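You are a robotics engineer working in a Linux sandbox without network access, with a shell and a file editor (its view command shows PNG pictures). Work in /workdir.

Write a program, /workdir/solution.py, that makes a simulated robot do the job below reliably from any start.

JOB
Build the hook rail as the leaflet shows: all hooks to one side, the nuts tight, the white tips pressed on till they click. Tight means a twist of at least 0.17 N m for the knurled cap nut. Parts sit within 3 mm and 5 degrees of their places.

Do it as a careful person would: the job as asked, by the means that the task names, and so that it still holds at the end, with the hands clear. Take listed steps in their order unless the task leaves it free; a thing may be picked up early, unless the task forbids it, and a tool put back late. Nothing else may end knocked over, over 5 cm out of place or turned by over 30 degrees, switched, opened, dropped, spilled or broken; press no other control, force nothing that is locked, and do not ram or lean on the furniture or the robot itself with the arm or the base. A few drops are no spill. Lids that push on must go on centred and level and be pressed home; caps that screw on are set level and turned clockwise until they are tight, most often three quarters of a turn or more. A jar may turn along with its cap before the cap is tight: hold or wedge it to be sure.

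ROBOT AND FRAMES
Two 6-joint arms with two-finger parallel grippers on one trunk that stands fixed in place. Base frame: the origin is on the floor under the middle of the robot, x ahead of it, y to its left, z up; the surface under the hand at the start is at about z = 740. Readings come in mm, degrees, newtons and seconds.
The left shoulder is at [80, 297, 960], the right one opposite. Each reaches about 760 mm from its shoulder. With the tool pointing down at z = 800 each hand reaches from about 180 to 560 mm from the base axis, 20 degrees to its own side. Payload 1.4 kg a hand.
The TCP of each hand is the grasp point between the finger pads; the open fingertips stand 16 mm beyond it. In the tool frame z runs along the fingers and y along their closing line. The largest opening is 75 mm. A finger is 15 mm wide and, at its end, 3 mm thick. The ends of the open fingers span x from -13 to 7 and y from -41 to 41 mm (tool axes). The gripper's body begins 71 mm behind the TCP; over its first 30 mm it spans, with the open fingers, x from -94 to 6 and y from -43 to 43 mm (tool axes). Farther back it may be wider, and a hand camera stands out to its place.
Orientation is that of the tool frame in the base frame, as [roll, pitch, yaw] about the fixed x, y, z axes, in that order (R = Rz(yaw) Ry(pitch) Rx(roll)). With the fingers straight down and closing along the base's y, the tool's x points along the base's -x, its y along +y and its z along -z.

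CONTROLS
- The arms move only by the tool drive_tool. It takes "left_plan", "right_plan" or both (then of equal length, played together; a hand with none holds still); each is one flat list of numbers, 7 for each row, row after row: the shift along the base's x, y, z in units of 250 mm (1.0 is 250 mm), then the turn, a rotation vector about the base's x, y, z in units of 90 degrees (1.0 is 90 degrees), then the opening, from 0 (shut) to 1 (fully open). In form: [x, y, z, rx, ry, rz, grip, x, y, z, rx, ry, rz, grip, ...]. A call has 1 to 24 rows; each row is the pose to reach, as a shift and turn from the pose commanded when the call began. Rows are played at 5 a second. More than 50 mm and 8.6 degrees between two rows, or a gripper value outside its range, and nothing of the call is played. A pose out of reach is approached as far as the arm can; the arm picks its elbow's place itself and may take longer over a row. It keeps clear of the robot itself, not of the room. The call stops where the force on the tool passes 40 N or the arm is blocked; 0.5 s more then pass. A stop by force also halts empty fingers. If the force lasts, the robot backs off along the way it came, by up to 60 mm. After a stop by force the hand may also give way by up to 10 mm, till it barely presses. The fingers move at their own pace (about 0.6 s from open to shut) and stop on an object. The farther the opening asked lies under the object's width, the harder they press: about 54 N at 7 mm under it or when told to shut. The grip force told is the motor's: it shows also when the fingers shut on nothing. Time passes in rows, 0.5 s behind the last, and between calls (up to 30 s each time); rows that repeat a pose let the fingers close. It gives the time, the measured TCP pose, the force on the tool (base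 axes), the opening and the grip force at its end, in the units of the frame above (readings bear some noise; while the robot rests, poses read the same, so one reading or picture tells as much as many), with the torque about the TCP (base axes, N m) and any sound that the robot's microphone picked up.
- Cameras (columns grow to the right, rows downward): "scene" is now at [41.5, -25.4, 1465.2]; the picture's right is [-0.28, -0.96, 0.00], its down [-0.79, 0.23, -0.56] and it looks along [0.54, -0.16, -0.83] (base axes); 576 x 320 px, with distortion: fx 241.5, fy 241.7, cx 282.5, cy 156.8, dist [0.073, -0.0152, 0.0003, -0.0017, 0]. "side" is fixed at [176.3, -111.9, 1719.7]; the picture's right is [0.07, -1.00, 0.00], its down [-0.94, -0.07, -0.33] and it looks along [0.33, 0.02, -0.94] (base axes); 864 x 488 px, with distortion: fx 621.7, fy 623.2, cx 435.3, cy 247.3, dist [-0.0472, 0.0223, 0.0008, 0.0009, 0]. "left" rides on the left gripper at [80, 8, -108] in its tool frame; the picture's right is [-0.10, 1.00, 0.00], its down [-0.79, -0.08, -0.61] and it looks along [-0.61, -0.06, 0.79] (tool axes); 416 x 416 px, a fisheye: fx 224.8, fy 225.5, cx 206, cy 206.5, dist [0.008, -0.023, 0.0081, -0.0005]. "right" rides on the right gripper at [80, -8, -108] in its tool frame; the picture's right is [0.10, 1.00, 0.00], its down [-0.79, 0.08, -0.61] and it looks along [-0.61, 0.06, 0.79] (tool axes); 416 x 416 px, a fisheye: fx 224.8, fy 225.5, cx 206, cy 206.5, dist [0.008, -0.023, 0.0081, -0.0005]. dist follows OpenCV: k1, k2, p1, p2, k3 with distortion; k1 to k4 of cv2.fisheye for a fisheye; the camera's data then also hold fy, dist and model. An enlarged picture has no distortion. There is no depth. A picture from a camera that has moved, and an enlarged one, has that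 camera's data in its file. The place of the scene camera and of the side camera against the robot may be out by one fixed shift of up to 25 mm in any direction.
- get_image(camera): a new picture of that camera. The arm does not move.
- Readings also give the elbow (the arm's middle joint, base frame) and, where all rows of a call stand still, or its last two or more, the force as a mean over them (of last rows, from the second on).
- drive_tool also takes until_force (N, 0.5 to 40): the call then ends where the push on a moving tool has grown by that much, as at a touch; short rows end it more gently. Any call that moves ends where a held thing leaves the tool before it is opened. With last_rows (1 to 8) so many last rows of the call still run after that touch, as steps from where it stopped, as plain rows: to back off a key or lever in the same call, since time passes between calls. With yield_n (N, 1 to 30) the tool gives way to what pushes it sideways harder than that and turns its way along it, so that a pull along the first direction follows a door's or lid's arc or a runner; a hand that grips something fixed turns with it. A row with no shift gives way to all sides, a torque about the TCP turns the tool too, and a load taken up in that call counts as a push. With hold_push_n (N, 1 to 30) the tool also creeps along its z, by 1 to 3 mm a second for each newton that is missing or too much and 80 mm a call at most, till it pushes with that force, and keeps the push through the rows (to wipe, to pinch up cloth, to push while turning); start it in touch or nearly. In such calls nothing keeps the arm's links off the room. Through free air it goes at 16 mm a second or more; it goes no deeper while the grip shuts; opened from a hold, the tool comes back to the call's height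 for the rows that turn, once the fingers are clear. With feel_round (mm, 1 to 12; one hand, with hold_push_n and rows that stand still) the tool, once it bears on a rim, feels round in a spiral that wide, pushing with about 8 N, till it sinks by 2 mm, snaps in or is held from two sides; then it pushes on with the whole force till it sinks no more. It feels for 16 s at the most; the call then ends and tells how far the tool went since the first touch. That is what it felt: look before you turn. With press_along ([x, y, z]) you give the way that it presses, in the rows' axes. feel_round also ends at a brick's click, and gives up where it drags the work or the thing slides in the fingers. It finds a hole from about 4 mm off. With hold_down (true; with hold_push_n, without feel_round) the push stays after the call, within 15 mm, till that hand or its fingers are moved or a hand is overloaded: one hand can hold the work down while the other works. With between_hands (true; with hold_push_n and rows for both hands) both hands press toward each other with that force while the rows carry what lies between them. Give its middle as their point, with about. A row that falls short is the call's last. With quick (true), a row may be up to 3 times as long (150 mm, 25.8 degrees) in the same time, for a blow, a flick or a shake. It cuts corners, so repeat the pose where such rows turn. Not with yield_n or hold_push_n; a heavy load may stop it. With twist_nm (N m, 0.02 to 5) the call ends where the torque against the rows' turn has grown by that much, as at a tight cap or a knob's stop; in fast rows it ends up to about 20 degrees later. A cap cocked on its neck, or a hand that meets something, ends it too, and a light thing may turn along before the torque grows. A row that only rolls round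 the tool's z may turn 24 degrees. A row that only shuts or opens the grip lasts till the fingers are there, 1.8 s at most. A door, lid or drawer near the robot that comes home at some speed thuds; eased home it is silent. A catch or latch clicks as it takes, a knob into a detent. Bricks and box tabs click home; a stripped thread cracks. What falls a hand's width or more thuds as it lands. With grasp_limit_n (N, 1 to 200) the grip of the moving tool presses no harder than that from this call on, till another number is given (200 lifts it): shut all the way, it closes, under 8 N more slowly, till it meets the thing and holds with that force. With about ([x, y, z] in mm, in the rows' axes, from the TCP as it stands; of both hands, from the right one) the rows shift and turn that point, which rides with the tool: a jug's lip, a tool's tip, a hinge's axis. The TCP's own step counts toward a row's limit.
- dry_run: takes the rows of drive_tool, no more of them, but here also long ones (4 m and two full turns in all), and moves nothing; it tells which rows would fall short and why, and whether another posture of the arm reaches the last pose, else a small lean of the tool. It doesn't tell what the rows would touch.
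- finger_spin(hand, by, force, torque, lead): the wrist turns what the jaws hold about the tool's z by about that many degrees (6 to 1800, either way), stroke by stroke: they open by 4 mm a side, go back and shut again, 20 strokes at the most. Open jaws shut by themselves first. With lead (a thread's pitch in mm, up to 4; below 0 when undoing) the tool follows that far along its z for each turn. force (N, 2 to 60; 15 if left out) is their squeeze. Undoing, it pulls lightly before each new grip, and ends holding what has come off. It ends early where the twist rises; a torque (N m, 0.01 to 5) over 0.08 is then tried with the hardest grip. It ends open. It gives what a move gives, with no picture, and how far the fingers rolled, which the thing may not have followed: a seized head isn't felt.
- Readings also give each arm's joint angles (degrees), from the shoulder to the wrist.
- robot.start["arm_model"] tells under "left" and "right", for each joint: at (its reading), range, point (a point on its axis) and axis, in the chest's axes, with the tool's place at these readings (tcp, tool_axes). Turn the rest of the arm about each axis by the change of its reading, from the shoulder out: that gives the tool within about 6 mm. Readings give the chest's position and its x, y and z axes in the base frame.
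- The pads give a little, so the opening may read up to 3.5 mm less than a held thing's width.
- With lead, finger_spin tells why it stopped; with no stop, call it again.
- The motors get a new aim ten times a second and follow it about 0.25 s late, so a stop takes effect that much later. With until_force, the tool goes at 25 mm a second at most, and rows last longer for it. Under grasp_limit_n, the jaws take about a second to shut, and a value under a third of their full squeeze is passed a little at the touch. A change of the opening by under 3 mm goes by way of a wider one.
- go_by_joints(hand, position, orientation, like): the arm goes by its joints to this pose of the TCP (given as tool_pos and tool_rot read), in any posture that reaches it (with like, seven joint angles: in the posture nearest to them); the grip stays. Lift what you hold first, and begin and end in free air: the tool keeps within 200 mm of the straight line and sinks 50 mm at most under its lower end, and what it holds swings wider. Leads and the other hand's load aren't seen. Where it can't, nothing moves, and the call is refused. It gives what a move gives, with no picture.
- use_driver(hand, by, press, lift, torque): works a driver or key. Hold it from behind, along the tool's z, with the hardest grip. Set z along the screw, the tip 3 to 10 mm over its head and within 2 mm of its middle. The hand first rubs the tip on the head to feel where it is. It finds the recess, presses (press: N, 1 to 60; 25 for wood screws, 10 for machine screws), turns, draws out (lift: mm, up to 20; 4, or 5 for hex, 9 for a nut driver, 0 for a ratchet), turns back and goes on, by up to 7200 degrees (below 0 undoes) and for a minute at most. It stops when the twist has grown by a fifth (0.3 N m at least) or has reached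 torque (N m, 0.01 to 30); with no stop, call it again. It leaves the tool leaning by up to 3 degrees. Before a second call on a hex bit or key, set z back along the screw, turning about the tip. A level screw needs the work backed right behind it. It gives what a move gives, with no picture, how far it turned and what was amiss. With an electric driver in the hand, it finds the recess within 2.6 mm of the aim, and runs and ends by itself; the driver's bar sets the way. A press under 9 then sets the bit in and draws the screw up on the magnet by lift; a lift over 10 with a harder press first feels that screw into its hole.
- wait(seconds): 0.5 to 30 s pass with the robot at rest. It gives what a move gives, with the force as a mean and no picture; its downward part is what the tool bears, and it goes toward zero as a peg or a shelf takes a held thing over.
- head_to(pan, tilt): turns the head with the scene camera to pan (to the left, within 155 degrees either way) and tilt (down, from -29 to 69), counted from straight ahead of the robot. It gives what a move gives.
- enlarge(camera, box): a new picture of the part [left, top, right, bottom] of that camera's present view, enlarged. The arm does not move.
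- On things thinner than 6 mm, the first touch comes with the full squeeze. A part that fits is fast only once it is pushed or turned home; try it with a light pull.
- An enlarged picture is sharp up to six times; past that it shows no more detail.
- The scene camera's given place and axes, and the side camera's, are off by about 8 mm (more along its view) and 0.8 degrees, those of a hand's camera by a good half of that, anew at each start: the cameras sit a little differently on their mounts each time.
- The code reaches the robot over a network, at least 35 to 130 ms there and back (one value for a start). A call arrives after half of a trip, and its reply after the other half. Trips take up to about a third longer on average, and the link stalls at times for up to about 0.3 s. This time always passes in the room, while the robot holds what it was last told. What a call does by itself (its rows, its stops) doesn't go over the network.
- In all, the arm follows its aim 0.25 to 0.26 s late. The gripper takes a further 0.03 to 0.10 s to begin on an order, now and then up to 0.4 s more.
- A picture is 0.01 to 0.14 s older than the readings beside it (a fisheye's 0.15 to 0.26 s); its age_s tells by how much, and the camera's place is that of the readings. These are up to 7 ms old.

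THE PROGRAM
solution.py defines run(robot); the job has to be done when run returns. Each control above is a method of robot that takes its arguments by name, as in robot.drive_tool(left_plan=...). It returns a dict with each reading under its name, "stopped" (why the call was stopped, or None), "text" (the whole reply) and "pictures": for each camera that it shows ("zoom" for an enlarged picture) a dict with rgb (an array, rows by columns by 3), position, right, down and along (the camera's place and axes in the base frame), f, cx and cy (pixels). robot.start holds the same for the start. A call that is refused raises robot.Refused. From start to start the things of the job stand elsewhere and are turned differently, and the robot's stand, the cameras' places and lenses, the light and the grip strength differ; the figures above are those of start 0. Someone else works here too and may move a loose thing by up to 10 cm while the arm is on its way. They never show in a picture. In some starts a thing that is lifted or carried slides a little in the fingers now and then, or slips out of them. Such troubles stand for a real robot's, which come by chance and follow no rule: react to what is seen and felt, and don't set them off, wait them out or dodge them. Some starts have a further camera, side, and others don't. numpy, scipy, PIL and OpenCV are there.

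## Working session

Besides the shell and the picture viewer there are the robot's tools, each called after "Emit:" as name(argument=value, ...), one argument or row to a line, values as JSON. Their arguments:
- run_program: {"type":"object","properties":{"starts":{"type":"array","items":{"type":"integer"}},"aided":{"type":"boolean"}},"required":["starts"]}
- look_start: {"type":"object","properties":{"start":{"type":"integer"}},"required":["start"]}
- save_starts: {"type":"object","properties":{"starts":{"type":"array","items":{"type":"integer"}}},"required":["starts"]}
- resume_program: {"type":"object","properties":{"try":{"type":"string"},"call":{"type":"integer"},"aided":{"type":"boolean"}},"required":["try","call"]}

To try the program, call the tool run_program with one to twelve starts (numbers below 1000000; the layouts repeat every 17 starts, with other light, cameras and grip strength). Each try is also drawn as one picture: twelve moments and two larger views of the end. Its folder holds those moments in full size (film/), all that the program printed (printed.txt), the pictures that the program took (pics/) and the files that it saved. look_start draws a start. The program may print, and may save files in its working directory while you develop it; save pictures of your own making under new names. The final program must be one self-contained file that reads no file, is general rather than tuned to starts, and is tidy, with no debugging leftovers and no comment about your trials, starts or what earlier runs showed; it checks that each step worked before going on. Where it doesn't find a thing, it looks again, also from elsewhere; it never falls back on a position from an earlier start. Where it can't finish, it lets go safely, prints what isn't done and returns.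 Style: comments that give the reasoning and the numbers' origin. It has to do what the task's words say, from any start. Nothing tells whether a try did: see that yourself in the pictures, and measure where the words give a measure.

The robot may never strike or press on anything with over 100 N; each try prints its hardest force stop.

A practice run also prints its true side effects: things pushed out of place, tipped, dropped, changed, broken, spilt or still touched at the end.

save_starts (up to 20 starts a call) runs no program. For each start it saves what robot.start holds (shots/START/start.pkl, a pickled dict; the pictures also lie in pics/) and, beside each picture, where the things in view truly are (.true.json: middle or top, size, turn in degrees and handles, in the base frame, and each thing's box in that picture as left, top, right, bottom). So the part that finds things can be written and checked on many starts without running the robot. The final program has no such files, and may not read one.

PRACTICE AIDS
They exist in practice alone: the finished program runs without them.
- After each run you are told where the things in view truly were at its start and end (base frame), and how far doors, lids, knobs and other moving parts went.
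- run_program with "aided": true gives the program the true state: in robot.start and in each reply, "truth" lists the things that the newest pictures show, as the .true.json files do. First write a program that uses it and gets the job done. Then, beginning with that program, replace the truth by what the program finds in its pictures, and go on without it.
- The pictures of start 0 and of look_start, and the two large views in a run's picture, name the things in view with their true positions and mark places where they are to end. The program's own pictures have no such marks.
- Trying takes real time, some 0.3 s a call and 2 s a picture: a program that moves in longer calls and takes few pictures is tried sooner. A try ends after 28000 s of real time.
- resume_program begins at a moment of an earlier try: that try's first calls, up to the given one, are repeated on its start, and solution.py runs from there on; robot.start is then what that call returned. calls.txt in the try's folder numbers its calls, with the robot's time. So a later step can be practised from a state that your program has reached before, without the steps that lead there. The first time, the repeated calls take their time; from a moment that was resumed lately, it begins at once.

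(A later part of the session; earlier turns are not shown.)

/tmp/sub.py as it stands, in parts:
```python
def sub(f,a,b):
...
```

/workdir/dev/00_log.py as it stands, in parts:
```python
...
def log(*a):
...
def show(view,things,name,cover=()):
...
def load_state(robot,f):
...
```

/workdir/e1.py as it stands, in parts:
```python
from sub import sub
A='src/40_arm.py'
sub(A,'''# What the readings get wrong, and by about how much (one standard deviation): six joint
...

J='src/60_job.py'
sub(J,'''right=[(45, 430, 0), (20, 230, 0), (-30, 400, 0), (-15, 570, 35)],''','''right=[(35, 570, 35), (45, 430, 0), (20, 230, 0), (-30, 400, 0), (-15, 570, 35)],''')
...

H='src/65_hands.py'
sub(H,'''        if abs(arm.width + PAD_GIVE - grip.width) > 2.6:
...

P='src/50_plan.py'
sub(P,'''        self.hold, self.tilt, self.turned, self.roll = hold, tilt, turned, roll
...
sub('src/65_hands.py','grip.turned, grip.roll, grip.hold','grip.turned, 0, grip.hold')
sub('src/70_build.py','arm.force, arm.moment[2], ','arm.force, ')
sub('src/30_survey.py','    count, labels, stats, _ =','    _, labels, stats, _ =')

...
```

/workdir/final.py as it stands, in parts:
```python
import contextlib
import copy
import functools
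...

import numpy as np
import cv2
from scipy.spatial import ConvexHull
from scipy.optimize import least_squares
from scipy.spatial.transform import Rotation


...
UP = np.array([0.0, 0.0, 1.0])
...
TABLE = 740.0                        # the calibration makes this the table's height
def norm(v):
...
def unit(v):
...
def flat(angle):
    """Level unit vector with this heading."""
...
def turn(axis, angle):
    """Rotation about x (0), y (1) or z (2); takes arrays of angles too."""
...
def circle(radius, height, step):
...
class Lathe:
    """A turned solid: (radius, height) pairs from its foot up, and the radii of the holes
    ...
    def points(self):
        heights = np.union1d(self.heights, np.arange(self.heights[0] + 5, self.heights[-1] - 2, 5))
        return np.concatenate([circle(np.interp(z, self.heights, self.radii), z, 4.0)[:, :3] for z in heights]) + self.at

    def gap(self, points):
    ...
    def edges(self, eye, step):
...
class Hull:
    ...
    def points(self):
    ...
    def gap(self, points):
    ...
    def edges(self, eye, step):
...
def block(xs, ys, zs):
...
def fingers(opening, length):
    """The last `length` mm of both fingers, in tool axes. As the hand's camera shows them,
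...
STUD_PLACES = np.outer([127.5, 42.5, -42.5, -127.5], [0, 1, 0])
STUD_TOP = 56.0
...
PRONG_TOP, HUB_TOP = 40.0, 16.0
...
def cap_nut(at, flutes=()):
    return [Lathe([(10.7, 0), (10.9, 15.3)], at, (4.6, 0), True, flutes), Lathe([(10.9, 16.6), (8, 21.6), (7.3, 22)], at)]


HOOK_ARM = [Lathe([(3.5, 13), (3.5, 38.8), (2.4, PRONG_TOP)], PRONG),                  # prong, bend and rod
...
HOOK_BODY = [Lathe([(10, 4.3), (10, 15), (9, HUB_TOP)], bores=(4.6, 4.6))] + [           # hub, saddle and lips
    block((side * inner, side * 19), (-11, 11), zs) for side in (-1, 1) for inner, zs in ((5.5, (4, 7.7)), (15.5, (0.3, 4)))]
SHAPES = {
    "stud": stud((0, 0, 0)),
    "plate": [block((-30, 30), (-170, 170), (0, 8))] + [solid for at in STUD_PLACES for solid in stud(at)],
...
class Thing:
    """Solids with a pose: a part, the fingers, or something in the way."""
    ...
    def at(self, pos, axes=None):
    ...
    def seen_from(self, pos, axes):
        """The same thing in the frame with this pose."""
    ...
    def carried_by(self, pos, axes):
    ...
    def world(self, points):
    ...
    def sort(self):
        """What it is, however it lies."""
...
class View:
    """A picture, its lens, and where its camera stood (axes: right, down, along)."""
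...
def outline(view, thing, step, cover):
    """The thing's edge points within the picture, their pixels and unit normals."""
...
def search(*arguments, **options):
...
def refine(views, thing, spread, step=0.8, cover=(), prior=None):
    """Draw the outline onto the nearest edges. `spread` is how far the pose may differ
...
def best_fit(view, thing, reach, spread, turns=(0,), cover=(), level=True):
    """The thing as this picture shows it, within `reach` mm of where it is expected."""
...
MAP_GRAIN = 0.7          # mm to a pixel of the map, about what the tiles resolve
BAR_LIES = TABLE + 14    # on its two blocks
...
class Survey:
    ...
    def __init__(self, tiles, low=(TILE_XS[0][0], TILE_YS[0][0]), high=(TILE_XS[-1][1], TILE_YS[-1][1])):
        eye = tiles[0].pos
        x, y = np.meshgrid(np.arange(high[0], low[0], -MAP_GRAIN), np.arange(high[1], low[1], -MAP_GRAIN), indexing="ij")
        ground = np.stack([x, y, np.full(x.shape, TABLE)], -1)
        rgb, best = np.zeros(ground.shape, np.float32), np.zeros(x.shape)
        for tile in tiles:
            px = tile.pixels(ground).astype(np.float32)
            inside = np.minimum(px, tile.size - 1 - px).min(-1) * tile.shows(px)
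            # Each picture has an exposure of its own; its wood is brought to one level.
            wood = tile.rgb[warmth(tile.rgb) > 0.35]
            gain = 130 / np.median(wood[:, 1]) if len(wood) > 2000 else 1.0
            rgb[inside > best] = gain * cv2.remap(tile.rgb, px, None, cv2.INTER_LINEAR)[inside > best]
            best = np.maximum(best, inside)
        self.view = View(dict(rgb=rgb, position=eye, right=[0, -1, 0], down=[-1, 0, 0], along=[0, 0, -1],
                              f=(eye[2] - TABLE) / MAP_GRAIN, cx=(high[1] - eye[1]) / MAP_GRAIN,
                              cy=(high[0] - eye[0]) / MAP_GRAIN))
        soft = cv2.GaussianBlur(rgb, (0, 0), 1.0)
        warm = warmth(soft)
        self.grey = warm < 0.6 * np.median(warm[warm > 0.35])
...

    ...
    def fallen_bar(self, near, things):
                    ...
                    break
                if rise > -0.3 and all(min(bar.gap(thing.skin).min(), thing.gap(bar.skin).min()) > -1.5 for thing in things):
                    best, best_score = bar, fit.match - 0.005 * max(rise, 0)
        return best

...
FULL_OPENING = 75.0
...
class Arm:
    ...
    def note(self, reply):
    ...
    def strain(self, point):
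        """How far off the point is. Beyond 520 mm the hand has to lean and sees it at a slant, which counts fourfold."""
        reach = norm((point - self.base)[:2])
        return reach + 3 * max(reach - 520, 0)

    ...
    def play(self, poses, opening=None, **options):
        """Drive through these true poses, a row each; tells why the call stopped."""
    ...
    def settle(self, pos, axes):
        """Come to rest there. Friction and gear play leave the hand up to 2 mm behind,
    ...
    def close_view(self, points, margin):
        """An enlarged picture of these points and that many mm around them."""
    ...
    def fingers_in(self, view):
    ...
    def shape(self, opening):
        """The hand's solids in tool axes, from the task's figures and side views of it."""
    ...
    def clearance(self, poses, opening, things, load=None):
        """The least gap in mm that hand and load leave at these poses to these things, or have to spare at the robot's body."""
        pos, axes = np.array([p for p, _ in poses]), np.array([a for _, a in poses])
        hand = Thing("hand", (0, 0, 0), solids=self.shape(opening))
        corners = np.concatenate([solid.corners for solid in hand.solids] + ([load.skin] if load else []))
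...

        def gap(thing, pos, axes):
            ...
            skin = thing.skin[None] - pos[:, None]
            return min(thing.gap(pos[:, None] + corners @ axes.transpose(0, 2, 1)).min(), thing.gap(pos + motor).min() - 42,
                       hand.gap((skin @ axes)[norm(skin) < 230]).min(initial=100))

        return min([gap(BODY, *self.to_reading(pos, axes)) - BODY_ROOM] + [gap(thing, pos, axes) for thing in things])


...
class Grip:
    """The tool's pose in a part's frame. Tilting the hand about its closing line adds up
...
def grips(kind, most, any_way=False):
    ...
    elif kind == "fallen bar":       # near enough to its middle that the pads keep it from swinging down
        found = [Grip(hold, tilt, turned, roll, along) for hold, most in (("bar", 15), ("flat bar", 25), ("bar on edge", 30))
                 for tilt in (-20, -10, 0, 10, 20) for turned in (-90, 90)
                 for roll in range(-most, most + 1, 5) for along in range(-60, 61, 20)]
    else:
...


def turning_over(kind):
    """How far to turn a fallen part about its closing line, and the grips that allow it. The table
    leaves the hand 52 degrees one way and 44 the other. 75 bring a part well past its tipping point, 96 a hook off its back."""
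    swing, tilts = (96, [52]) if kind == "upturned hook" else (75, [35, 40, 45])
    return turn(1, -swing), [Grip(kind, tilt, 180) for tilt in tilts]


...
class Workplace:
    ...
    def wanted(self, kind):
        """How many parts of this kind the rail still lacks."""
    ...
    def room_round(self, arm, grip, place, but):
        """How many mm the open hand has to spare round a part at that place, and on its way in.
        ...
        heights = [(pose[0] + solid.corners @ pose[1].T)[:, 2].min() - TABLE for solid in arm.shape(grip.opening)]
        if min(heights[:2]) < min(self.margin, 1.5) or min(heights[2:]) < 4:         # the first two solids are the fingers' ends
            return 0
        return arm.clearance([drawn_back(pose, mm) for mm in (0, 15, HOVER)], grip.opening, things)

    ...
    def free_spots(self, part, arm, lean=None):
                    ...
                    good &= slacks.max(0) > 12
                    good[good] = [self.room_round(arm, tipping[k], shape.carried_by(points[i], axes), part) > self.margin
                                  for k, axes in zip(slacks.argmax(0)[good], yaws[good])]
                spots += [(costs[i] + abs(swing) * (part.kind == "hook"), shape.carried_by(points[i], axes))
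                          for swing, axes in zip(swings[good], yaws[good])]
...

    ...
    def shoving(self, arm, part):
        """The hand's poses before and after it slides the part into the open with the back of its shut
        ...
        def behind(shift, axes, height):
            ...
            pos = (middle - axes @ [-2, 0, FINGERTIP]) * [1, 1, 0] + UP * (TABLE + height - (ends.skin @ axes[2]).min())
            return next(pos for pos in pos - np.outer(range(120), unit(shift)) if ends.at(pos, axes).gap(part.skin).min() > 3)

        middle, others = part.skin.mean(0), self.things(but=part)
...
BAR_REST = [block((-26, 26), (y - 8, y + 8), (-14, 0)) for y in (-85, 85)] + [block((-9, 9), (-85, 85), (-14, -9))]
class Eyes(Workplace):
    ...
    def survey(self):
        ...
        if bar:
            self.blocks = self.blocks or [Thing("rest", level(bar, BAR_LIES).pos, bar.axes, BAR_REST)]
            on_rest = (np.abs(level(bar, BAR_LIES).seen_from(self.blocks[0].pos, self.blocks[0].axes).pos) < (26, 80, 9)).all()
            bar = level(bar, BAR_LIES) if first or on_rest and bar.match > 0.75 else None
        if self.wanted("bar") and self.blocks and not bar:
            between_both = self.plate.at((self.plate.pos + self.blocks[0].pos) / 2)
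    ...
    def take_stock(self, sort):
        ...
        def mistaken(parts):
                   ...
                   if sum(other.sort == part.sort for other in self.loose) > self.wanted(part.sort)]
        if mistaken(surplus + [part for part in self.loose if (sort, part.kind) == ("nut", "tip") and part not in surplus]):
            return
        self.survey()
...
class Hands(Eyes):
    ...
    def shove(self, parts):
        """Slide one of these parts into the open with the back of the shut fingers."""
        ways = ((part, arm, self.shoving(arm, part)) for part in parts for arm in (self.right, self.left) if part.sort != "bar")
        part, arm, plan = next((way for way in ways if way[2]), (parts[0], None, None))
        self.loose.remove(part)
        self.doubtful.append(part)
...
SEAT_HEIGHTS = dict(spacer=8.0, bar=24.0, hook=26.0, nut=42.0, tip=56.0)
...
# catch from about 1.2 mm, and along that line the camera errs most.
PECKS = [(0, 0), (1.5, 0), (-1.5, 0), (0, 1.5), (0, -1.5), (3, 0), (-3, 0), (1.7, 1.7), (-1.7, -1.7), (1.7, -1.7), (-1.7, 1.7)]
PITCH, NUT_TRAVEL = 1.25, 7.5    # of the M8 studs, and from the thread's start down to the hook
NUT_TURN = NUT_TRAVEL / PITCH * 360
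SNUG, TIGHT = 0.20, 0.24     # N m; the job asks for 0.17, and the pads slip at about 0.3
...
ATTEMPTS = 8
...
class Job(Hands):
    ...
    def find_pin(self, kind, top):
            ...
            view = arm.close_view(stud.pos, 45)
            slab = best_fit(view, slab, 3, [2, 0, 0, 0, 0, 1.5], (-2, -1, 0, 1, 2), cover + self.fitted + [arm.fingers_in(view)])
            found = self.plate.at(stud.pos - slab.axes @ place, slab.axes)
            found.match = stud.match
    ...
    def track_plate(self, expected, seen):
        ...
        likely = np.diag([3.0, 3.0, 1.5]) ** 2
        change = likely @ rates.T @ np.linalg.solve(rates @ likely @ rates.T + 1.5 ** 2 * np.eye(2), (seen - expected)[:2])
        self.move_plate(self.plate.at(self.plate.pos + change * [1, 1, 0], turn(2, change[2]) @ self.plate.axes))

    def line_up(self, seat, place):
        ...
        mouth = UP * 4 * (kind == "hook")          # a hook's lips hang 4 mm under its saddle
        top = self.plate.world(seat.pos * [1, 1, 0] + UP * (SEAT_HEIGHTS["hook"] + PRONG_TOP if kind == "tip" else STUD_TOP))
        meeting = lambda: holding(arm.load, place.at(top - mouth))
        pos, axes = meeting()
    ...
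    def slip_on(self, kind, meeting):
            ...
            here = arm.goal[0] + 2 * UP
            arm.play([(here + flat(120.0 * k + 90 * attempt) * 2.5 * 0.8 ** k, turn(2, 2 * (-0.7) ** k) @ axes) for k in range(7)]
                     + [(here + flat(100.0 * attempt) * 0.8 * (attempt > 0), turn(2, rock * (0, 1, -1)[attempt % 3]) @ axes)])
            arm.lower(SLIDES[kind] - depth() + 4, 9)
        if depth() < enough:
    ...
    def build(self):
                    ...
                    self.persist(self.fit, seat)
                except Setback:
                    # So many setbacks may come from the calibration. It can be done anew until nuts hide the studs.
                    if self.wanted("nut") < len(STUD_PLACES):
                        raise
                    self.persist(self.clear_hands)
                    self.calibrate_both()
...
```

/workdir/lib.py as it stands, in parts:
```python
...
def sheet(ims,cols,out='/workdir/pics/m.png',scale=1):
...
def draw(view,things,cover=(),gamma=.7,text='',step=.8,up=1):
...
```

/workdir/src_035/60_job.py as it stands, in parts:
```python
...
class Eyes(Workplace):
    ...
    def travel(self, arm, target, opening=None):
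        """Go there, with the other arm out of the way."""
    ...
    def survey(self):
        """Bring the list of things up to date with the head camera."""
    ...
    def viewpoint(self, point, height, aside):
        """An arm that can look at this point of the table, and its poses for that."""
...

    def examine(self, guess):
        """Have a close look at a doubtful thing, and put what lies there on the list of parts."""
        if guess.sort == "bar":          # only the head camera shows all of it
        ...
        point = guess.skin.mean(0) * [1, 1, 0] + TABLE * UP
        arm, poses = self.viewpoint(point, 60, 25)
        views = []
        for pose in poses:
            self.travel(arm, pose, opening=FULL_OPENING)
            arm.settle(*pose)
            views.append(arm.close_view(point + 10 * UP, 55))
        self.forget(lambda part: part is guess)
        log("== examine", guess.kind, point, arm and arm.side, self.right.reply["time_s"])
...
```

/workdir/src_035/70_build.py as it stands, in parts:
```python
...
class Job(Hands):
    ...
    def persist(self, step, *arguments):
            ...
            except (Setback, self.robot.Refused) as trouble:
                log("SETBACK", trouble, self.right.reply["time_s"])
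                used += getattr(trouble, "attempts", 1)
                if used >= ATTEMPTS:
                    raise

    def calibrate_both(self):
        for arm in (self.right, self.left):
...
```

```bash
cd /workdir && cat > ed36.py <<'EOF'
from sub import sub
sub('src/10_kin.py','import contextlib\n','''"""Builds the hook rail: four spacers, the bar, four hooks, four cap nuts and four white tips, in that order.

The head camera maps the table. The arms' readings are some degrees off, so each arm is first calibrated
by looks at the plate's studs and by touching the table. Every part is then found by fitting its outline
to the hand camera's picture, looked at again in the fingers, lined up over its stud and lowered by feel.
A step that fails its check raises Setback: the hands get clear, the table is mapped anew, a fallen or
moved part is looked for, and the step is tried again.
"""
import contextlib
''')
sub('src/10_kin.py','''import numpy as np
import cv2
from scipy.spatial import ConvexHull
from scipy.optimize import least_squares
''','''import cv2
import numpy as np
from scipy.optimize import least_squares
from scipy.spatial import ConvexHull
''')
sub('src/15_shapes.py','''        return np.concatenate([circle(np.interp(z, self.heights, self.radii), z, 4.0)[:, :3] for z in heights]) + self.at
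''','''        rings = [circle(np.interp(z, self.heights, self.radii), z, 4.0)[:, :3] for z in heights]
        return np.concatenate(rings) + self.at
''')
sub('src/15_shapes.py','''    return [Lathe([(10.7, 0), (10.9, 15.3)], at, (4.6, 0), True, flutes), Lathe([(10.9, 16.6), (8, 21.6), (7.3, 22)], at)]
''','''    return [Lathe([(10.7, 0), (10.9, 15.3)], at, (4.6, 0), True, flutes),
            Lathe([(10.9, 16.6), (8, 21.6), (7.3, 22)], at)]
''')
sub('src/15_shapes.py','''    block((side * inner, side * 19), (-11, 11), zs) for side in (-1, 1) for inner, zs in ((5.5, (4, 7.7)), (15.5, (0.3, 4)))]
''','''    block((side * inner, side * 19), (-11, 11), zs)
    for side in (-1, 1) for inner, zs in ((5.5, (4, 7.7)), (15.5, (0.3, 4)))]
''')
sub('src/30_survey.py','''        x, y = np.meshgrid(np.arange(high[0], low[0], -MAP_GRAIN), np.arange(high[1], low[1], -MAP_GRAIN), indexing="ij")
''','''        x, y = np.meshgrid(*(np.arange(far, near, -MAP_GRAIN) for far, near in zip(high, low)), indexing="ij")
''')
sub('src/30_survey.py','''                if rise > -0.3 and all(min(bar.gap(thing.skin).min(), thing.gap(bar.skin).min()) > -1.5 for thing in things):
''','''                gaps = (min(bar.gap(thing.skin).min(), thing.gap(bar.skin).min()) for thing in things)
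                if rise > -0.3 and all(gap > -1.5 for gap in gaps):
''')
sub('src/40_arm.py','''        """How far off the point is. Beyond 520 mm the hand has to lean and sees it at a slant, which counts fourfold."""
''','''        """How far off the point is. Beyond 520 mm the hand has to lean and sees it
        at a slant, which counts fourfold."""
''')
sub('src/40_arm.py','''        """The least gap in mm that hand and load leave at these poses to these things, or have to spare at the robot's body."""
''','''        """The least gap in mm that hand and load leave at these poses to these things,
        or have to spare at the robot's body."""
''')
sub('src/40_arm.py','''            return min(thing.gap(pos[:, None] + corners @ axes.transpose(0, 2, 1)).min(), thing.gap(pos + motor).min() - 42,
''','''            return min(thing.gap(pos[:, None] + corners @ axes.transpose(0, 2, 1)).min(),
                       thing.gap(pos + motor).min() - 42,
''')
sub('src/50_plan.py','''        found = [Grip(hold, tilt, turned, roll, along) for hold, most in (("bar", 15), ("flat bar", 25), ("bar on edge", 30))
''','''        found = [Grip(hold, tilt, turned, roll, along)
                 for hold, most in (("bar", 15), ("flat bar", 25), ("bar on edge", 30))
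''')
sub('src/50_plan.py','''    """How far to turn a fallen part about its closing line, and the grips that allow it. The table
    leaves the hand 52 degrees one way and 44 the other. 75 bring a part well past its tipping point, 96 a hook off its back."""
''','''    """How far to turn a fallen part about its closing line, and the grips that allow it.
    The table leaves the hand 52 degrees one way and 44 the other. 75 bring a part well
    past its tipping point, 96 a hook off its back."""
''')
sub('src/50_plan.py','''        if min(heights[:2]) < min(self.margin, 1.5) or min(heights[2:]) < 4:         # the first two solids are the fingers' ends
''','''        # The first two solids are the fingers' ends, which may come nearer to the table than the rest.
        if min(heights[:2]) < min(self.margin, 1.5) or min(heights[2:]) < 4:
''')
sub('src/50_plan.py','''                    good[good] = [self.room_round(arm, tipping[k], shape.carried_by(points[i], axes), part) > self.margin
                                  for k, axes in zip(slacks.argmax(0)[good], yaws[good])]
''','''                    good[good] = np.greater([self.room_round(arm, tipping[k], shape.carried_by(points[i], axes), part)
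                                             for k, axes in zip(slacks.argmax(0)[good], yaws[good])], self.margin)
''')
sub('src/50_plan.py','''            return next(pos for pos in pos - np.outer(range(120), unit(shift)) if ends.at(pos, axes).gap(part.skin).min() > 3)
''','''            backward = pos - np.outer(range(120), unit(shift))
            return next(pos for pos in backward if ends.at(pos, axes).gap(part.skin).min() > 3)
''')
sub('src/60_job.py','''            self.blocks = self.blocks or [Thing("rest", level(bar, BAR_LIES).pos, bar.axes, BAR_REST)]
            on_rest = (np.abs(level(bar, BAR_LIES).seen_from(self.blocks[0].pos, self.blocks[0].axes).pos) < (26, 80, 9)).all()
            bar = level(bar, BAR_LIES) if first or on_rest and bar.match > 0.75 else None
''','''            resting = level(bar, BAR_LIES)
            self.blocks = self.blocks or [Thing("rest", resting.pos, bar.axes, BAR_REST)]
            on_rest = (np.abs(resting.seen_from(self.blocks[0].pos, self.blocks[0].axes).pos) < (26, 80, 9)).all()
            bar = resting if first or on_rest and bar.match > 0.75 else None
''')
sub('src/60_job.py','''        if mistaken(surplus + [part for part in self.loose if (sort, part.kind) == ("nut", "tip") and part not in surplus]):
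''','''        alike = [part for part in self.loose if (sort, part.kind) == ("nut", "tip") and part not in surplus]
        if mistaken(surplus + alike):
''')
sub('src/65_hands.py','''        ways = ((part, arm, self.shoving(arm, part)) for part in parts for arm in (self.right, self.left) if part.sort != "bar")
''','''        ways = ((part, arm, self.shoving(arm, part))
                for part in parts if part.sort != "bar" for arm in (self.right, self.left))
''')
sub('src/70_build.py','''PECKS = [(0, 0), (1.5, 0), (-1.5, 0), (0, 1.5), (0, -1.5), (3, 0), (-3, 0), (1.7, 1.7), (-1.7, -1.7), (1.7, -1.7), (-1.7, 1.7)]
''','''PECKS = [(0, 0), (1.5, 0), (-1.5, 0), (0, 1.5), (0, -1.5), (3, 0), (-3, 0),
         (1.7, 1.7), (-1.7, -1.7), (1.7, -1.7), (-1.7, 1.7)]
''')
sub('src/70_build.py','''            slab = best_fit(view, slab, 3, [2, 0, 0, 0, 0, 1.5], (-2, -1, 0, 1, 2), cover + self.fitted + [arm.fingers_in(view)])
''','''            cover += self.fitted + [arm.fingers_in(view)]
            slab = best_fit(view, slab, 3, [2, 0, 0, 0, 0, 1.5], (-2, -1, 0, 1, 2), cover)
''')
sub('src/70_build.py','''        change = likely @ rates.T @ np.linalg.solve(rates @ likely @ rates.T + 1.5 ** 2 * np.eye(2), (seen - expected)[:2])
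''','''        doubt = rates @ likely @ rates.T + 1.5 ** 2 * np.eye(2)
        change = likely @ rates.T @ np.linalg.solve(doubt, (seen - expected)[:2])
''')
sub('src/70_build.py','''        top = self.plate.world(seat.pos * [1, 1, 0] + UP * (SEAT_HEIGHTS["hook"] + PRONG_TOP if kind == "tip" else STUD_TOP))
''','''        height = SEAT_HEIGHTS["hook"] + PRONG_TOP if kind == "tip" else STUD_TOP
        top = self.plate.world(seat.pos * [1, 1, 0] + UP * height)
''')
sub('src/70_build.py','''            arm.play([(here + flat(120.0 * k + 90 * attempt) * 2.5 * 0.8 ** k, turn(2, 2 * (-0.7) ** k) @ axes) for k in range(7)]
                     + [(here + flat(100.0 * attempt) * 0.8 * (attempt > 0), turn(2, rock * (0, 1, -1)[attempt % 3]) @ axes)])
''','''            shake = [(here + flat(120.0 * k + 90 * attempt) * 2.5 * 0.8 ** k, turn(2, 2 * (-0.7) ** k) @ axes)
                     for k in range(7)]
            end = here + flat(100.0 * attempt) * 0.8 * (attempt > 0), turn(2, rock * (0, 1, -1)[attempt % 3]) @ axes
            arm.play(shake + [end])
''')
sub('src/70_build.py','''                log("SETBACK", trouble, self.right.reply["time_s"])
                used += getattr(trouble, "attempts", 1)
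                if used >= ATTEMPTS:
                    raise
''','''                log("SETBACK", trouble, self.right.reply["time_s"])
                used += getattr(trouble, "attempts", 1)
                if used >= ATTEMPTS:
                    raise
                print("Looking again, because %s." % trouble)
''')
sub('src/70_build.py','''                except Setback:
                    # So many setbacks may come from the calibration. It can be done anew until nuts hide the studs.
                    if self.wanted("nut") < len(STUD_PLACES):
                        raise
''','''                except Setback as trouble:
                    # So many setbacks may come from the calibration. It can be done anew until nuts hide the studs.
                    if isinstance(trouble, Missing) or self.wanted("nut") < len(STUD_PLACES):
                        raise
''')
EOF
python3 ed36.py && python3 strip.py final.py && grep -n "call\|^ *13[0-9] " runs/035_start140/calls.txt | head -20 | cut -c1-150; grep -n "STATE\|SETBACK" runs/035_start140/log.txt | head -20
```

```text
undefined set()
unused defs set() imports set() names {'attempts'}
unused attrs set()
unused in candidates {'total'}
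unused in edges {'eye'}
2254 lines; over 125: [] over 120: 0
130:130 221.4 s drive_tool
131:131 223.2 s drive_tool
132:132 223.2 s enlarge
133:133 226.4 s drive_tool
134:134 227.4 s drive_tool
135:135 228.9 s drive_tool
136:136 234.3 s drive_tool
137:137 235.4 s head_to
138:138 235.5 s get_image
139:139 235.6 s enlarge
58:STATE cal 114.90 call 111 {'drive_tool': [63, 138.00000000000003], 'head_to': [1, 0.7], 'get_image': [3, 4.5], 'enlarge': [44, 53.3]}
90:SETBACK a spacer has slipped out of the hand 226.40
118:SETBACK a spacer sticks on its way down 303.00
169:SETBACK a spacer sticks on its way down 407.70
220:SETBACK a spacer sticks on its way down 512.60
271:SETBACK a spacer sticks on its way down 619.00
322:SETBACK a spacer sticks on its way down 724.90
372:SETBACK a spacer sticks on its way down 834.60
422:SETBACK a spacer sticks on its way down 944.00
529:SETBACK a spacer sticks on its way down 1206.40
578:SETBACK a spacer sticks on its way down 1315.50
628:SETBACK a spacer sticks on its way down 1422.00
679:SETBACK a spacer sticks on its way down 1526.80
730:SETBACK a spacer sticks on its way down 1632.00
1147:SETBACK no spacer is to be found 2278.60
1507:SETBACK no spacer is to be found 2819.90
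1855:SETBACK no spacer is to be found 3337.00
2236:SETBACK no spacer is to be found 3968.00
2584:SETBACK no spacer is to be found 4484.40
2931:SETBACK no spacer is to be found 4996.10
```

```bash
cd /workdir && rm -rf src_036a && cp -r src src_036a && cat > ed37.py <<'EOF'
from sub import sub
sub('src/60_job.py','''    def examine(self, guess):
''','''    def close_views(self, point, height):
        """An arm that can look at this point of the table from about that high, and its pictures from two sides."""
        (arm, poses), views = self.viewpoint(point, height, 25), []
        for pose in poses:
            self.travel(arm, pose, opening=FULL_OPENING)
            arm.settle(*pose)
            views.append(arm.close_view(point + 10 * UP, 55))
        return arm, views

    def examine(self, guess):
''')
sub('src/60_job.py','''        arm, poses = self.viewpoint(point, 60, 25)
        views = []
        for pose in poses:
            self.travel(arm, pose, opening=FULL_OPENING)
            arm.settle(*pose)
            views.append(arm.close_view(point + 10 * UP, 55))
''','''        arm, views = self.close_views(point, 60)
''')
EOF
python3 ed37.py && cat > dev/e20.py <<'EOF'

def run(robot):
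    import traceback, pickle
    try:
        now=robot.start
        J=load_state(robot,'/workdir/runs/035_start140/cal.pkl')
        for a in (J.right,J.left):
            a.note(now);a.aim=a.read;a.opening=a.width
        J.survey()
        D=[]
        for k,sides in ((0,(0,60,-60,90,-90)),(1,(0,60)),(3,(0,))):
            for side in sides:
                J.sides=itertools.cycle((side,))
                point=J.plate.world(STUD_PLACES[k])*[1,1,0]+TABLE*UP
                arm,views=J.close_views(point,90)
                log(k,side,arm and arm.side,len(views))
                for v in views:
                    show(v,[J.plate],'p%d_%d'%(k,side));D.append((k,side,dict(v.__dict__),arm.width))
        pickle.dump((D,J.plate.pos,J.plate.axes),open('D.pkl','wb'))
    except Exception:
        log(traceback.format_exc())
EOF
./build.sh dev/00_log.py dev/e20.py; sed -n 59,118p runs/035_start140/log.txt | grep -v "settle\|route" | cut -c1-220; ls runs | tail -3
```

```text
== examine nut [312.5  87.2 740. ] right 198.10
     spacer 0.46 1.00 0.81
     nut 0.54 1.00 0.81
     tip 0.50 0.98 0.69
     lying spacer 0.28 1.00 0.90
     lying spacer 0.32 1.00 0.82
     lying nut 0.27 1.00 0.81
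     lying nut 0.27 1.00 0.81
     lying tip 0.34 0.91 0.82
     lying tip 0.46 0.99 0.74
     left-lying hook 0.12 1.00 0.97
     right-lying hook 0.12 1.00 1.00
     upturned nut 0.47 1.00 0.79
     upturned tip 0.49 0.97 0.70
     upturned hook 0.14 1.00 0.86
  found 1 nut [315.7  86.6 740.6] 0.00
  found 0 [] [] []
== fetch spacer 0 0.00 0 spacer right 2.50 [ 241.7 -257.4  740. ] [ 434.4 -153.2  748.5] 20.57 206.70
look spacer [-0.4  2.7  0.6] 0.00 0.79
look spacer [ 0.8 -1.1  0.8] 0.00 0.78
shut 17.80 [ 1.4  0.2 -0.4] [-0.9 -0.7 -1.3]
held 17.80 [-1.5  0.   0.7] [-0.3  1.6 -0. ] 0.84
SETBACK a spacer has slipped out of the hand 226.40
follow [ 0.  -0.9 -0.5] 0.28 0.56
survey 234.30 bar 517 -133, hook 590 -371, hook 338 -517, hook 306 -323, hook 330 -270, nut 506 148, nut 482 100, nut 440 41, nut 316 87, spacer 379 -32, spacer 337 -18, spacer 331 -124, tip 588 -37, tip 391 99, tip 363 
== fetch spacer 0 0.00 0 spacer right 2.50 [ 331.3 -124.4  740. ] [ 434.4 -153.2  748.5] 20.57 234.30
look spacer [ 0.2  1.2 -0.3] 0.00 0.77
look spacer [ 0.6 -0.8 -0. ] 0.00 0.83
shut 17.80 [-0.9 -0.1  0.8] [-0.5 -0.1 -0.6]
held 17.80 [-0.6  0.  -0.2] [-0.4  1.6 -0.1] 0.90
held 17.80 [-0.   0.   0.1] [-0.   0.1  0. ] 0.86
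pin [ 0.6 -0.3  0.3] 0.60
touch 2.64 [1.7 1.2 2.9]
peck 0 0 depth 29.60 [-0.4 -0.2] [3.2 0.5 1.1]
shake 30.09 [-0.2  0.1] [-0.5 -0.1  1.8]
shake 29.87 [-0.1  0.2] [-2.9  0.2  1.2]
shake 29.82 [-0.6  0.6] [-0.7 -1.4  2.2]
shake 29.81 [-0.3 -0.6] [0.6 0.2 2.7]
shake 29.93 [-0.2  0.6] [-0.8 -1.   1.6]
shake 29.83 [-0.8  1.2] [1.7 0.7 2.5]
shake 29.92 [-0.4  0.1] [-1.1  0.   1.4]
shake 30.00 [-0.3  0.7] [0.4 0.2 2.7]
shake 29.92 [-0.1  0.8] [3.  1.1 4.2]
SETBACK a spacer sticks on its way down 303.00
035_start139
035_start140
035_start141
```

Emit:
resume_program(
  try="035_start140",
  call=136,
)

```text
start 140: the program ran to its end; ended at 335 s after 61 calls; force stops 0; side effects: none; picture: runs/036_start140/film.png
truly, at the start (base frame, mm): wall plate middle [448.0, -292.0, 768.0], turned -90.0 degrees; face bar middle [530.0, -145.0, 757.0], turned -94.0 degrees; rail spacer middle [254.0, -267.0, 748.0], turned 160.0 degrees; rail hook middle [602.0, -367.0, 760.0], turned -179.0 degrees; rail spacer middle [344.0, -136.0, 748.0], turned 138.0 degrees; rail hook middle [331.0, -268.0, 760.0], turned -139.0 degrees; rail spacer middle [393.0, -44.0, 748.0], turned -138.0 degrees; rail hook middle [354.0, -541.0, 760.0], turned 20.0 degrees; rail spacer middle [350.0, -30.0, 748.0], turned 106.0 degrees; rail hook middle [334.0, -333.0, 760.0], turned 90.0 degrees; knurled cap nut middle [496.0, 86.0, 751.0], turned 95.0 degrees; hook tip middle [601.0, -51.0, 748.0], turned -91.0 degrees; knurled cap nut middle [454.0, 28.0, 751.0], turned 10.0 degrees; hook tip middle [375.0, -203.0, 748.0], turned 30.0 degrees; knurled cap nut middle [522.0, 135.0, 751.0], turned 103.0 degrees; hook tip middle [405.0, 87.0, 748.0], turned 27.0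 degrees
truly, at the end (base frame, mm): wall plate middle [448.0, -292.0, 768.0], turned -90.0 degrees; face bar middle [530.0, -145.0, 757.0], turned -94.0 degrees; rail spacer middle [452.0, -176.0, 757.0], turned -174.0 degrees; rail hook middle [602.0, -367.0, 760.0], turned -179.0 degrees; rail spacer middle [344.0, -136.0, 748.0], turned 138.0 degrees; rail hook middle [331.0, -268.0, 760.0], turned -139.0 degrees; rail spacer middle [393.0, -44.0, 748.0], turned -138.0 degrees; rail hook middle [354.0, -541.0, 760.0], turned 20.0 degrees; rail spacer middle [350.0, -30.0, 748.0], turned 106.0 degrees; rail hook middle [334.0, -333.0, 760.0], turned 90.0 degrees; knurled cap nut middle [496.0, 86.0, 751.0], turned 95.0 degrees; hook tip middle [601.0, -51.0, 748.0], turned -91.0 degrees; knurled cap nut middle [454.0, 28.0, 751.0], turned 10.0 degrees; hook tip middle [375.0, -203.0, 748.0], turned 30.0 degrees; knurled cap nut middle [522.0, 135.0, 751.0], turned 103.0 degrees; hook tip middle [405.0, 87.0, 748.0], turned 27.0 degrees
```

```bash
cd /workdir; grep -v "settle\|route" runs/036_start140/log.txt | cut -c1-200; cat > th2.py <<'EOF'
from lib import *
import time
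D,pp,pa=pickle.load(open('runs/036_start140/D.pkl','rb'))
plate=Thing('plate',pp,pa)
ims=[]
for k,side,d,w in D:
    v=View.__new__(View);v.__dict__.update(d)
    cover=[Thing('fingers',*v.tool,fingers(w,80)),plate]
    res=[];t0=time.time()
    for kind in ('spacer','lying spacer'):
        for x in (-14,14):
            for y in (-28,0,28):
                g=Thing(kind,plate.world(STUD_PLACES[k]+[x,y,8]))
                r=best_fit(v,g,20,[2,2,1,0,0,4*(kind!='spacer')],range(0,180,6) if kind!='spacer' else (0,),[cover[0],Thing('studs',pp,pa,plate.solids[1:])])
                r.n=len(outline(v,r,1,[cover[0],Thing('studs',pp,pa,plate.solids[1:])])[0])/len(r.edges(v.pos,1)[0])
                res.append(r)
    res.sort(key=lambda r:-r.match*r.n)
    print(k,side,round(time.time()-t0,1),[(r.kind[0],(r.seen_from(pp,pa).pos-STUD_PLACES[k]).round().tolist(),round(r.yaw),round(float(r.match),2),round(r.n,2)) for r in res[:3]])
    ims.append(draw(v,res[:1],cover[:1],gamma=.5,text='%d %d %.2f'%(k,side,res[0].match)))
sheet(ims,4,scale=.9)
EOF
OMP_NUM_THREADS=1 python3 th2.py
```

```text
follow [ 0.3 -0.1 -0.5] 0.27 0.56
gone spacer [ 241.7 -257.4  740. ]
survey 234.30 bar 517 -132, hook 590 -371, hook 338 -517, hook 306 -323, hook 330 -270, nut 506 148, nut 482 100, nut 440 41, spacer 379 -32, spacer 337 -18, spacer 331 -124, tip 588 -37, tip 391 99, 
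0 0 right 2
0 60 right 2
0 -60 right 2
0 90 right 2
0 -90 right 2
1 0 right 2
1 60 right 2
3 0 right 2
0 0 1.6 [('l', [-23.0, 30.0, 8.0], 0, 0.35, 1.0), ('l', [4.0, -9.0, 8.0], 96, 0.7, 0.49), ('l', [4.0, -8.0, 8.0], 97, 0.69, 0.48)]
0 0 1.6 [('l', [-22.0, 26.0, 8.0], 0, 0.39, 1.0), ('l', [3.0, -10.0, 8.0], 95, 0.41, 0.96), ('l', [8.0, 12.0, 8.0], 125, 0.46, 0.73)]
0 60 1.6 [('l', [-20.0, 24.0, 8.0], 0, 0.73, 1.0), ('l', [4.0, -10.0, 8.0], 96, 0.68, 1.0), ('l', [4.0, -10.0, 8.0], 96, 0.68, 1.0)]
0 60 1.6 [('l', [5.0, -10.0, 8.0], 96, 0.83, 0.98), ('l', [22.0, -27.0, 8.0], 167, 0.32, 1.0), ('s', [5.0, -14.0, 8.0], 0, 0.31, 1.0)]
0 -60 1.6 [('l', [5.0, -8.0, 8.0], 41, 0.71, 0.87), ('l', [5.0, -8.0, 8.0], 41, 0.68, 0.87), ('l', [7.0, -10.0, 8.0], 40, 0.54, 0.91)]
0 -60 1.5 [('l', [-23.0, 36.0, 8.0], 91, 0.42, 1.0), ('l', [13.0, 35.0, 8.0], 91, 0.38, 1.0), ('l', [-22.0, -17.0, 8.0], 5, 0.21, 1.0)]
0 90 1.5 [('l', [5.0, -11.0, 8.0], 96, 0.74, 1.0), ('l', [10.0, -12.0, 8.0], 6, 0.44, 0.95), ('s', [5.0, -13.0, 8.0], 0, 0.26, 0.99)]
0 90 1.6 [('l', [5.0, -10.0, 8.0], 96, 0.76, 1.0), ('l', [5.0, -11.0, 8.0], 96, 0.73, 1.0), ('s', [6.0, -11.0, 8.0], 0, 0.29, 0.96)]
0 -90 1.5 [('l', [1.0, -11.0, 8.0], 11, 0.53, 0.89), ('l', [-33.0, 28.0, 8.0], 3, 0.38, 1.0), ('l', [20.0, 40.0, 8.0], 91, 0.37, 1.0)]
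0 -90 1.5 [('l', [-20.0, 33.0, 8.0], 0, 0.45, 1.0), ('l', [15.0, 38.0, 8.0], 91, 0.34, 1.0), ('l', [-20.0, -35.0, 8.0], 5, 0.32, 1.0)]
1 0 1.5 [('l', [-22.0, 16.0, 8.0], 0, 0.23, 1.0), ('l', [-22.0, -25.0, 8.0], 0, 0.21, 1.0), ('l', [13.0, 13.0, 8.0], 90, 0.29, 0.65)]
1 0 1.5 [('l', [-23.0, -27.0, 8.0], 0, 0.22, 1.0), ('l', [0.0, 7.0, 8.0], 114, 0.24, 0.47), ('l', [13.0, 13.0, 8.0], 120, 0.12, 0.75)]
1 60 1.5 [('l', [-21.0, 29.0, 8.0], 0, 0.44, 1.0), ('l', [-21.0, -26.0, 8.0], 1, 0.41, 1.0), ('l', [-21.0, 2.0, 8.0], 0, 0.39, 1.0)]
1 60 1.4 [('l', [-34.0, -28.0, 8.0], 0, 0.27, 1.0), ('l', [34.0, -28.0, 8.0], 176, 0.24, 1.0), ('s', [21.0, -5.0, 8.0], 0, 0.17, 1.0)]
3 0 1.4 [('l', [-22.0, -28.0, 8.0], 0, 0.32, 1.0), ('l', [-22.0, 28.0, 8.0], 0, 0.2, 1.0), ('s', [-24.0, -30.0, 8.0], 0, 0.12, 1.0)]
3 0 1.4 [('l', [-23.0, -30.0, 8.0], 0, 0.33, 1.0), ('l', [11.0, -10.0, 8.0], 90, 0.33, 0.49), ('s', [-30.0, -30.0, 8.0], 0, 0.14, 1.0)]
```

View /workdir/pics/m.png

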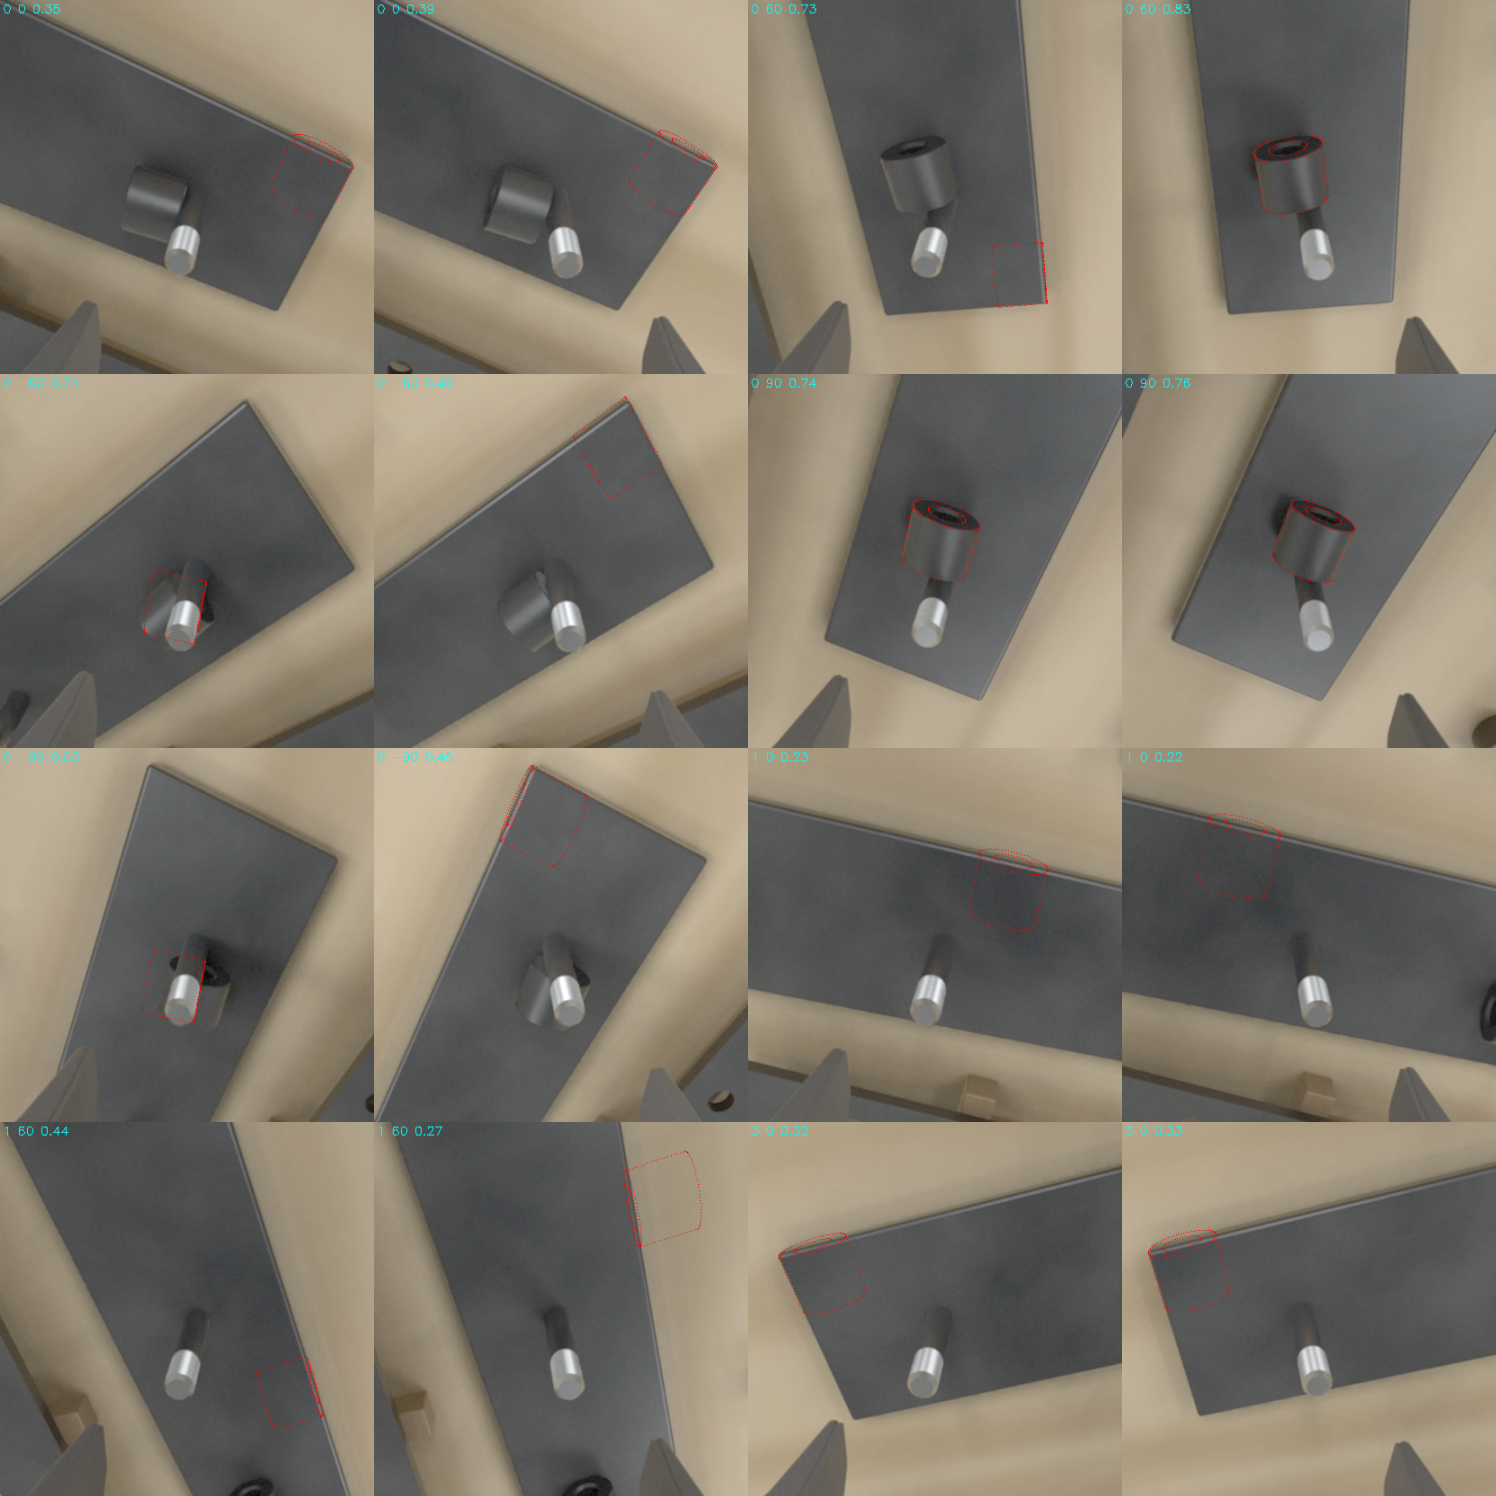

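```bash
cd /workdir && cat > th3.py <<'EOF'
from lib import *
import time
D,pp,pa=pickle.load(open('runs/036_start140/D.pkl','rb'))
plate=Thing('plate',pp,pa)
studs=Thing('studs',pp,pa,plate.solids[1:])
V={}
for k,side,d,w in D:
    v=View.__new__(View);v.__dict__.update(d);V.setdefault((k,side),[]).append(v)
for k,sides in ((0,(0,)),(0,(60,)),(0,(-60,)),(0,(0,60)),(0,(0,-60)),(0,(60,-60)),(0,(90,-90)),(0,(0,-90)),(1,(0,)),(1,(60,)),(1,(0,60)),(3,(0,))):
    views=sum((V[k,s] for s in sides),[]);t0=time.time();res=[]
    for kind in ('spacer','lying spacer'):
        spread=[2,2,1,0,0,4*(kind!='spacer')]
        for v in views:
          for x in (-14,14):
            for y in (-28,0,28):
                g=Thing(kind,plate.world(STUD_PLACES[k]+[x,y,8]))
                r=search(v,g,20,range(0,180,6) if kind!='spacer' else (0,),cover=[studs])
                r=refine(views,r,spread,cover=[studs]);res.append(r)
    res.sort(key=lambda r:-r.match)
    out=[]
    for r in res:
        if all(norm(r.pos-o.pos)>4 for o in out): out.append(r)
    print(k,sides,round(time.time()-t0,1),[(r.kind[0],(r.seen_from(pp,pa).pos-STUD_PLACES[k]).round().tolist(),round(r.yaw),round(float(r.match),2),round(float(studs.gap(r.skin).min()),1)) for r in out[:3]])
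EOF
OMP_NUM_THREADS=1 python3 th3.py
```

```text
0 (0,) 2.0 [('l', [12.0, -9.0, 8.0], 91, 0.34, -0.2), ('l', [-22.0, 26.0, 8.0], -1, 0.28, 18.4), ('l', [3.0, -8.0, 8.0], 101, 0.27, -1.4)]
0 (60,) 2.2 [('l', [5.0, -10.0, 8.0], 96, 0.67, 0.4), ('l', [-20.0, 24.0, 8.0], 0, 0.43, 15.9), ('l', [-20.0, -21.0, 8.0], 0, 0.3, 14.0)]
0 (-60,) 2.2 [('l', [5.0, -8.0, 8.0], 43, 0.36, -2.4), ('l', [-20.0, 34.0, 8.0], 0, 0.3, 23.9), ('l', [-20.0, -29.0, 8.0], 5, 0.25, 19.9)]
0 (0, 60) 6.6 [('l', [5.0, -10.0, 8.0], 96, 0.52, 0.4), ('l', [-20.0, 24.0, 8.0], 0, 0.31, 15.9), ('l', [-20.0, -21.0, 8.0], 0, 0.24, 14.0)]
0 (0, -60) 6.7 [('l', [12.0, -9.0, 8.0], 95, 0.26, -0.1), ('s', [2.0, -10.0, 8.0], 0, 0.25, -3.0), ('l', [-20.0, 34.0, 8.0], 0, 0.23, 23.9)]
0 (60, -60) 6.5 [('l', [5.0, -10.0, 8.0], 96, 0.48, 0.5), ('l', [-20.0, 24.0, 8.0], 0, 0.31, 15.9), ('l', [-20.0, -22.0, 8.0], 0, 0.26, 14.3)]
0 (90, -90) 6.2 [('l', [5.0, -11.0, 8.0], 96, 0.44, 1.0), ('s', [5.0, -15.0, 8.0], 0, 0.18, 2.2), ('l', [9.0, -17.0, 8.0], 0, 0.17, 3.1)]
0 (0, -90) 6.1 [('s', [3.0, -11.0, 8.0], 0, 0.21, -2.0), ('l', [12.0, -9.0, 8.0], 91, 0.21, -0.1), ('l', [-20.0, 34.0, 8.0], 0, 0.18, 23.5)]
1 (0,) 2.0 [('l', [12.0, 13.0, 8.0], 90, 0.27, -0.0), ('l', [-23.0, -25.0, 8.0], 0, 0.2, 18.6), ('l', [-23.0, 16.0, 8.0], 0, 0.16, 14.1)]
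1 (60,) 2.1 [('l', [-21.0, 28.0, 8.0], 0, 0.22, 19.7), ('l', [-21.0, -30.0, 8.0], 1, 0.21, 21.2), ('l', [-21.0, 2.0, 8.0], 0, 0.18, 10.9)]
1 (0, 60) 6.2 [('l', [-21.0, 29.0, 8.0], 0, 0.2, 19.8), ('l', [-21.0, -30.0, 8.0], 0, 0.18, 21.1), ('l', [-21.0, 2.0, 8.0], 0, 0.17, 10.9)]
3 (0,) 2.0 [('l', [-22.0, -28.0, 8.0], 0, 0.26, 20.2), ('l', [-22.0, 25.0, 8.0], 0, 0.2, 18.0), ('s', [-28.0, -31.0, 8.0], 0, 0.1, 28.4)]
```

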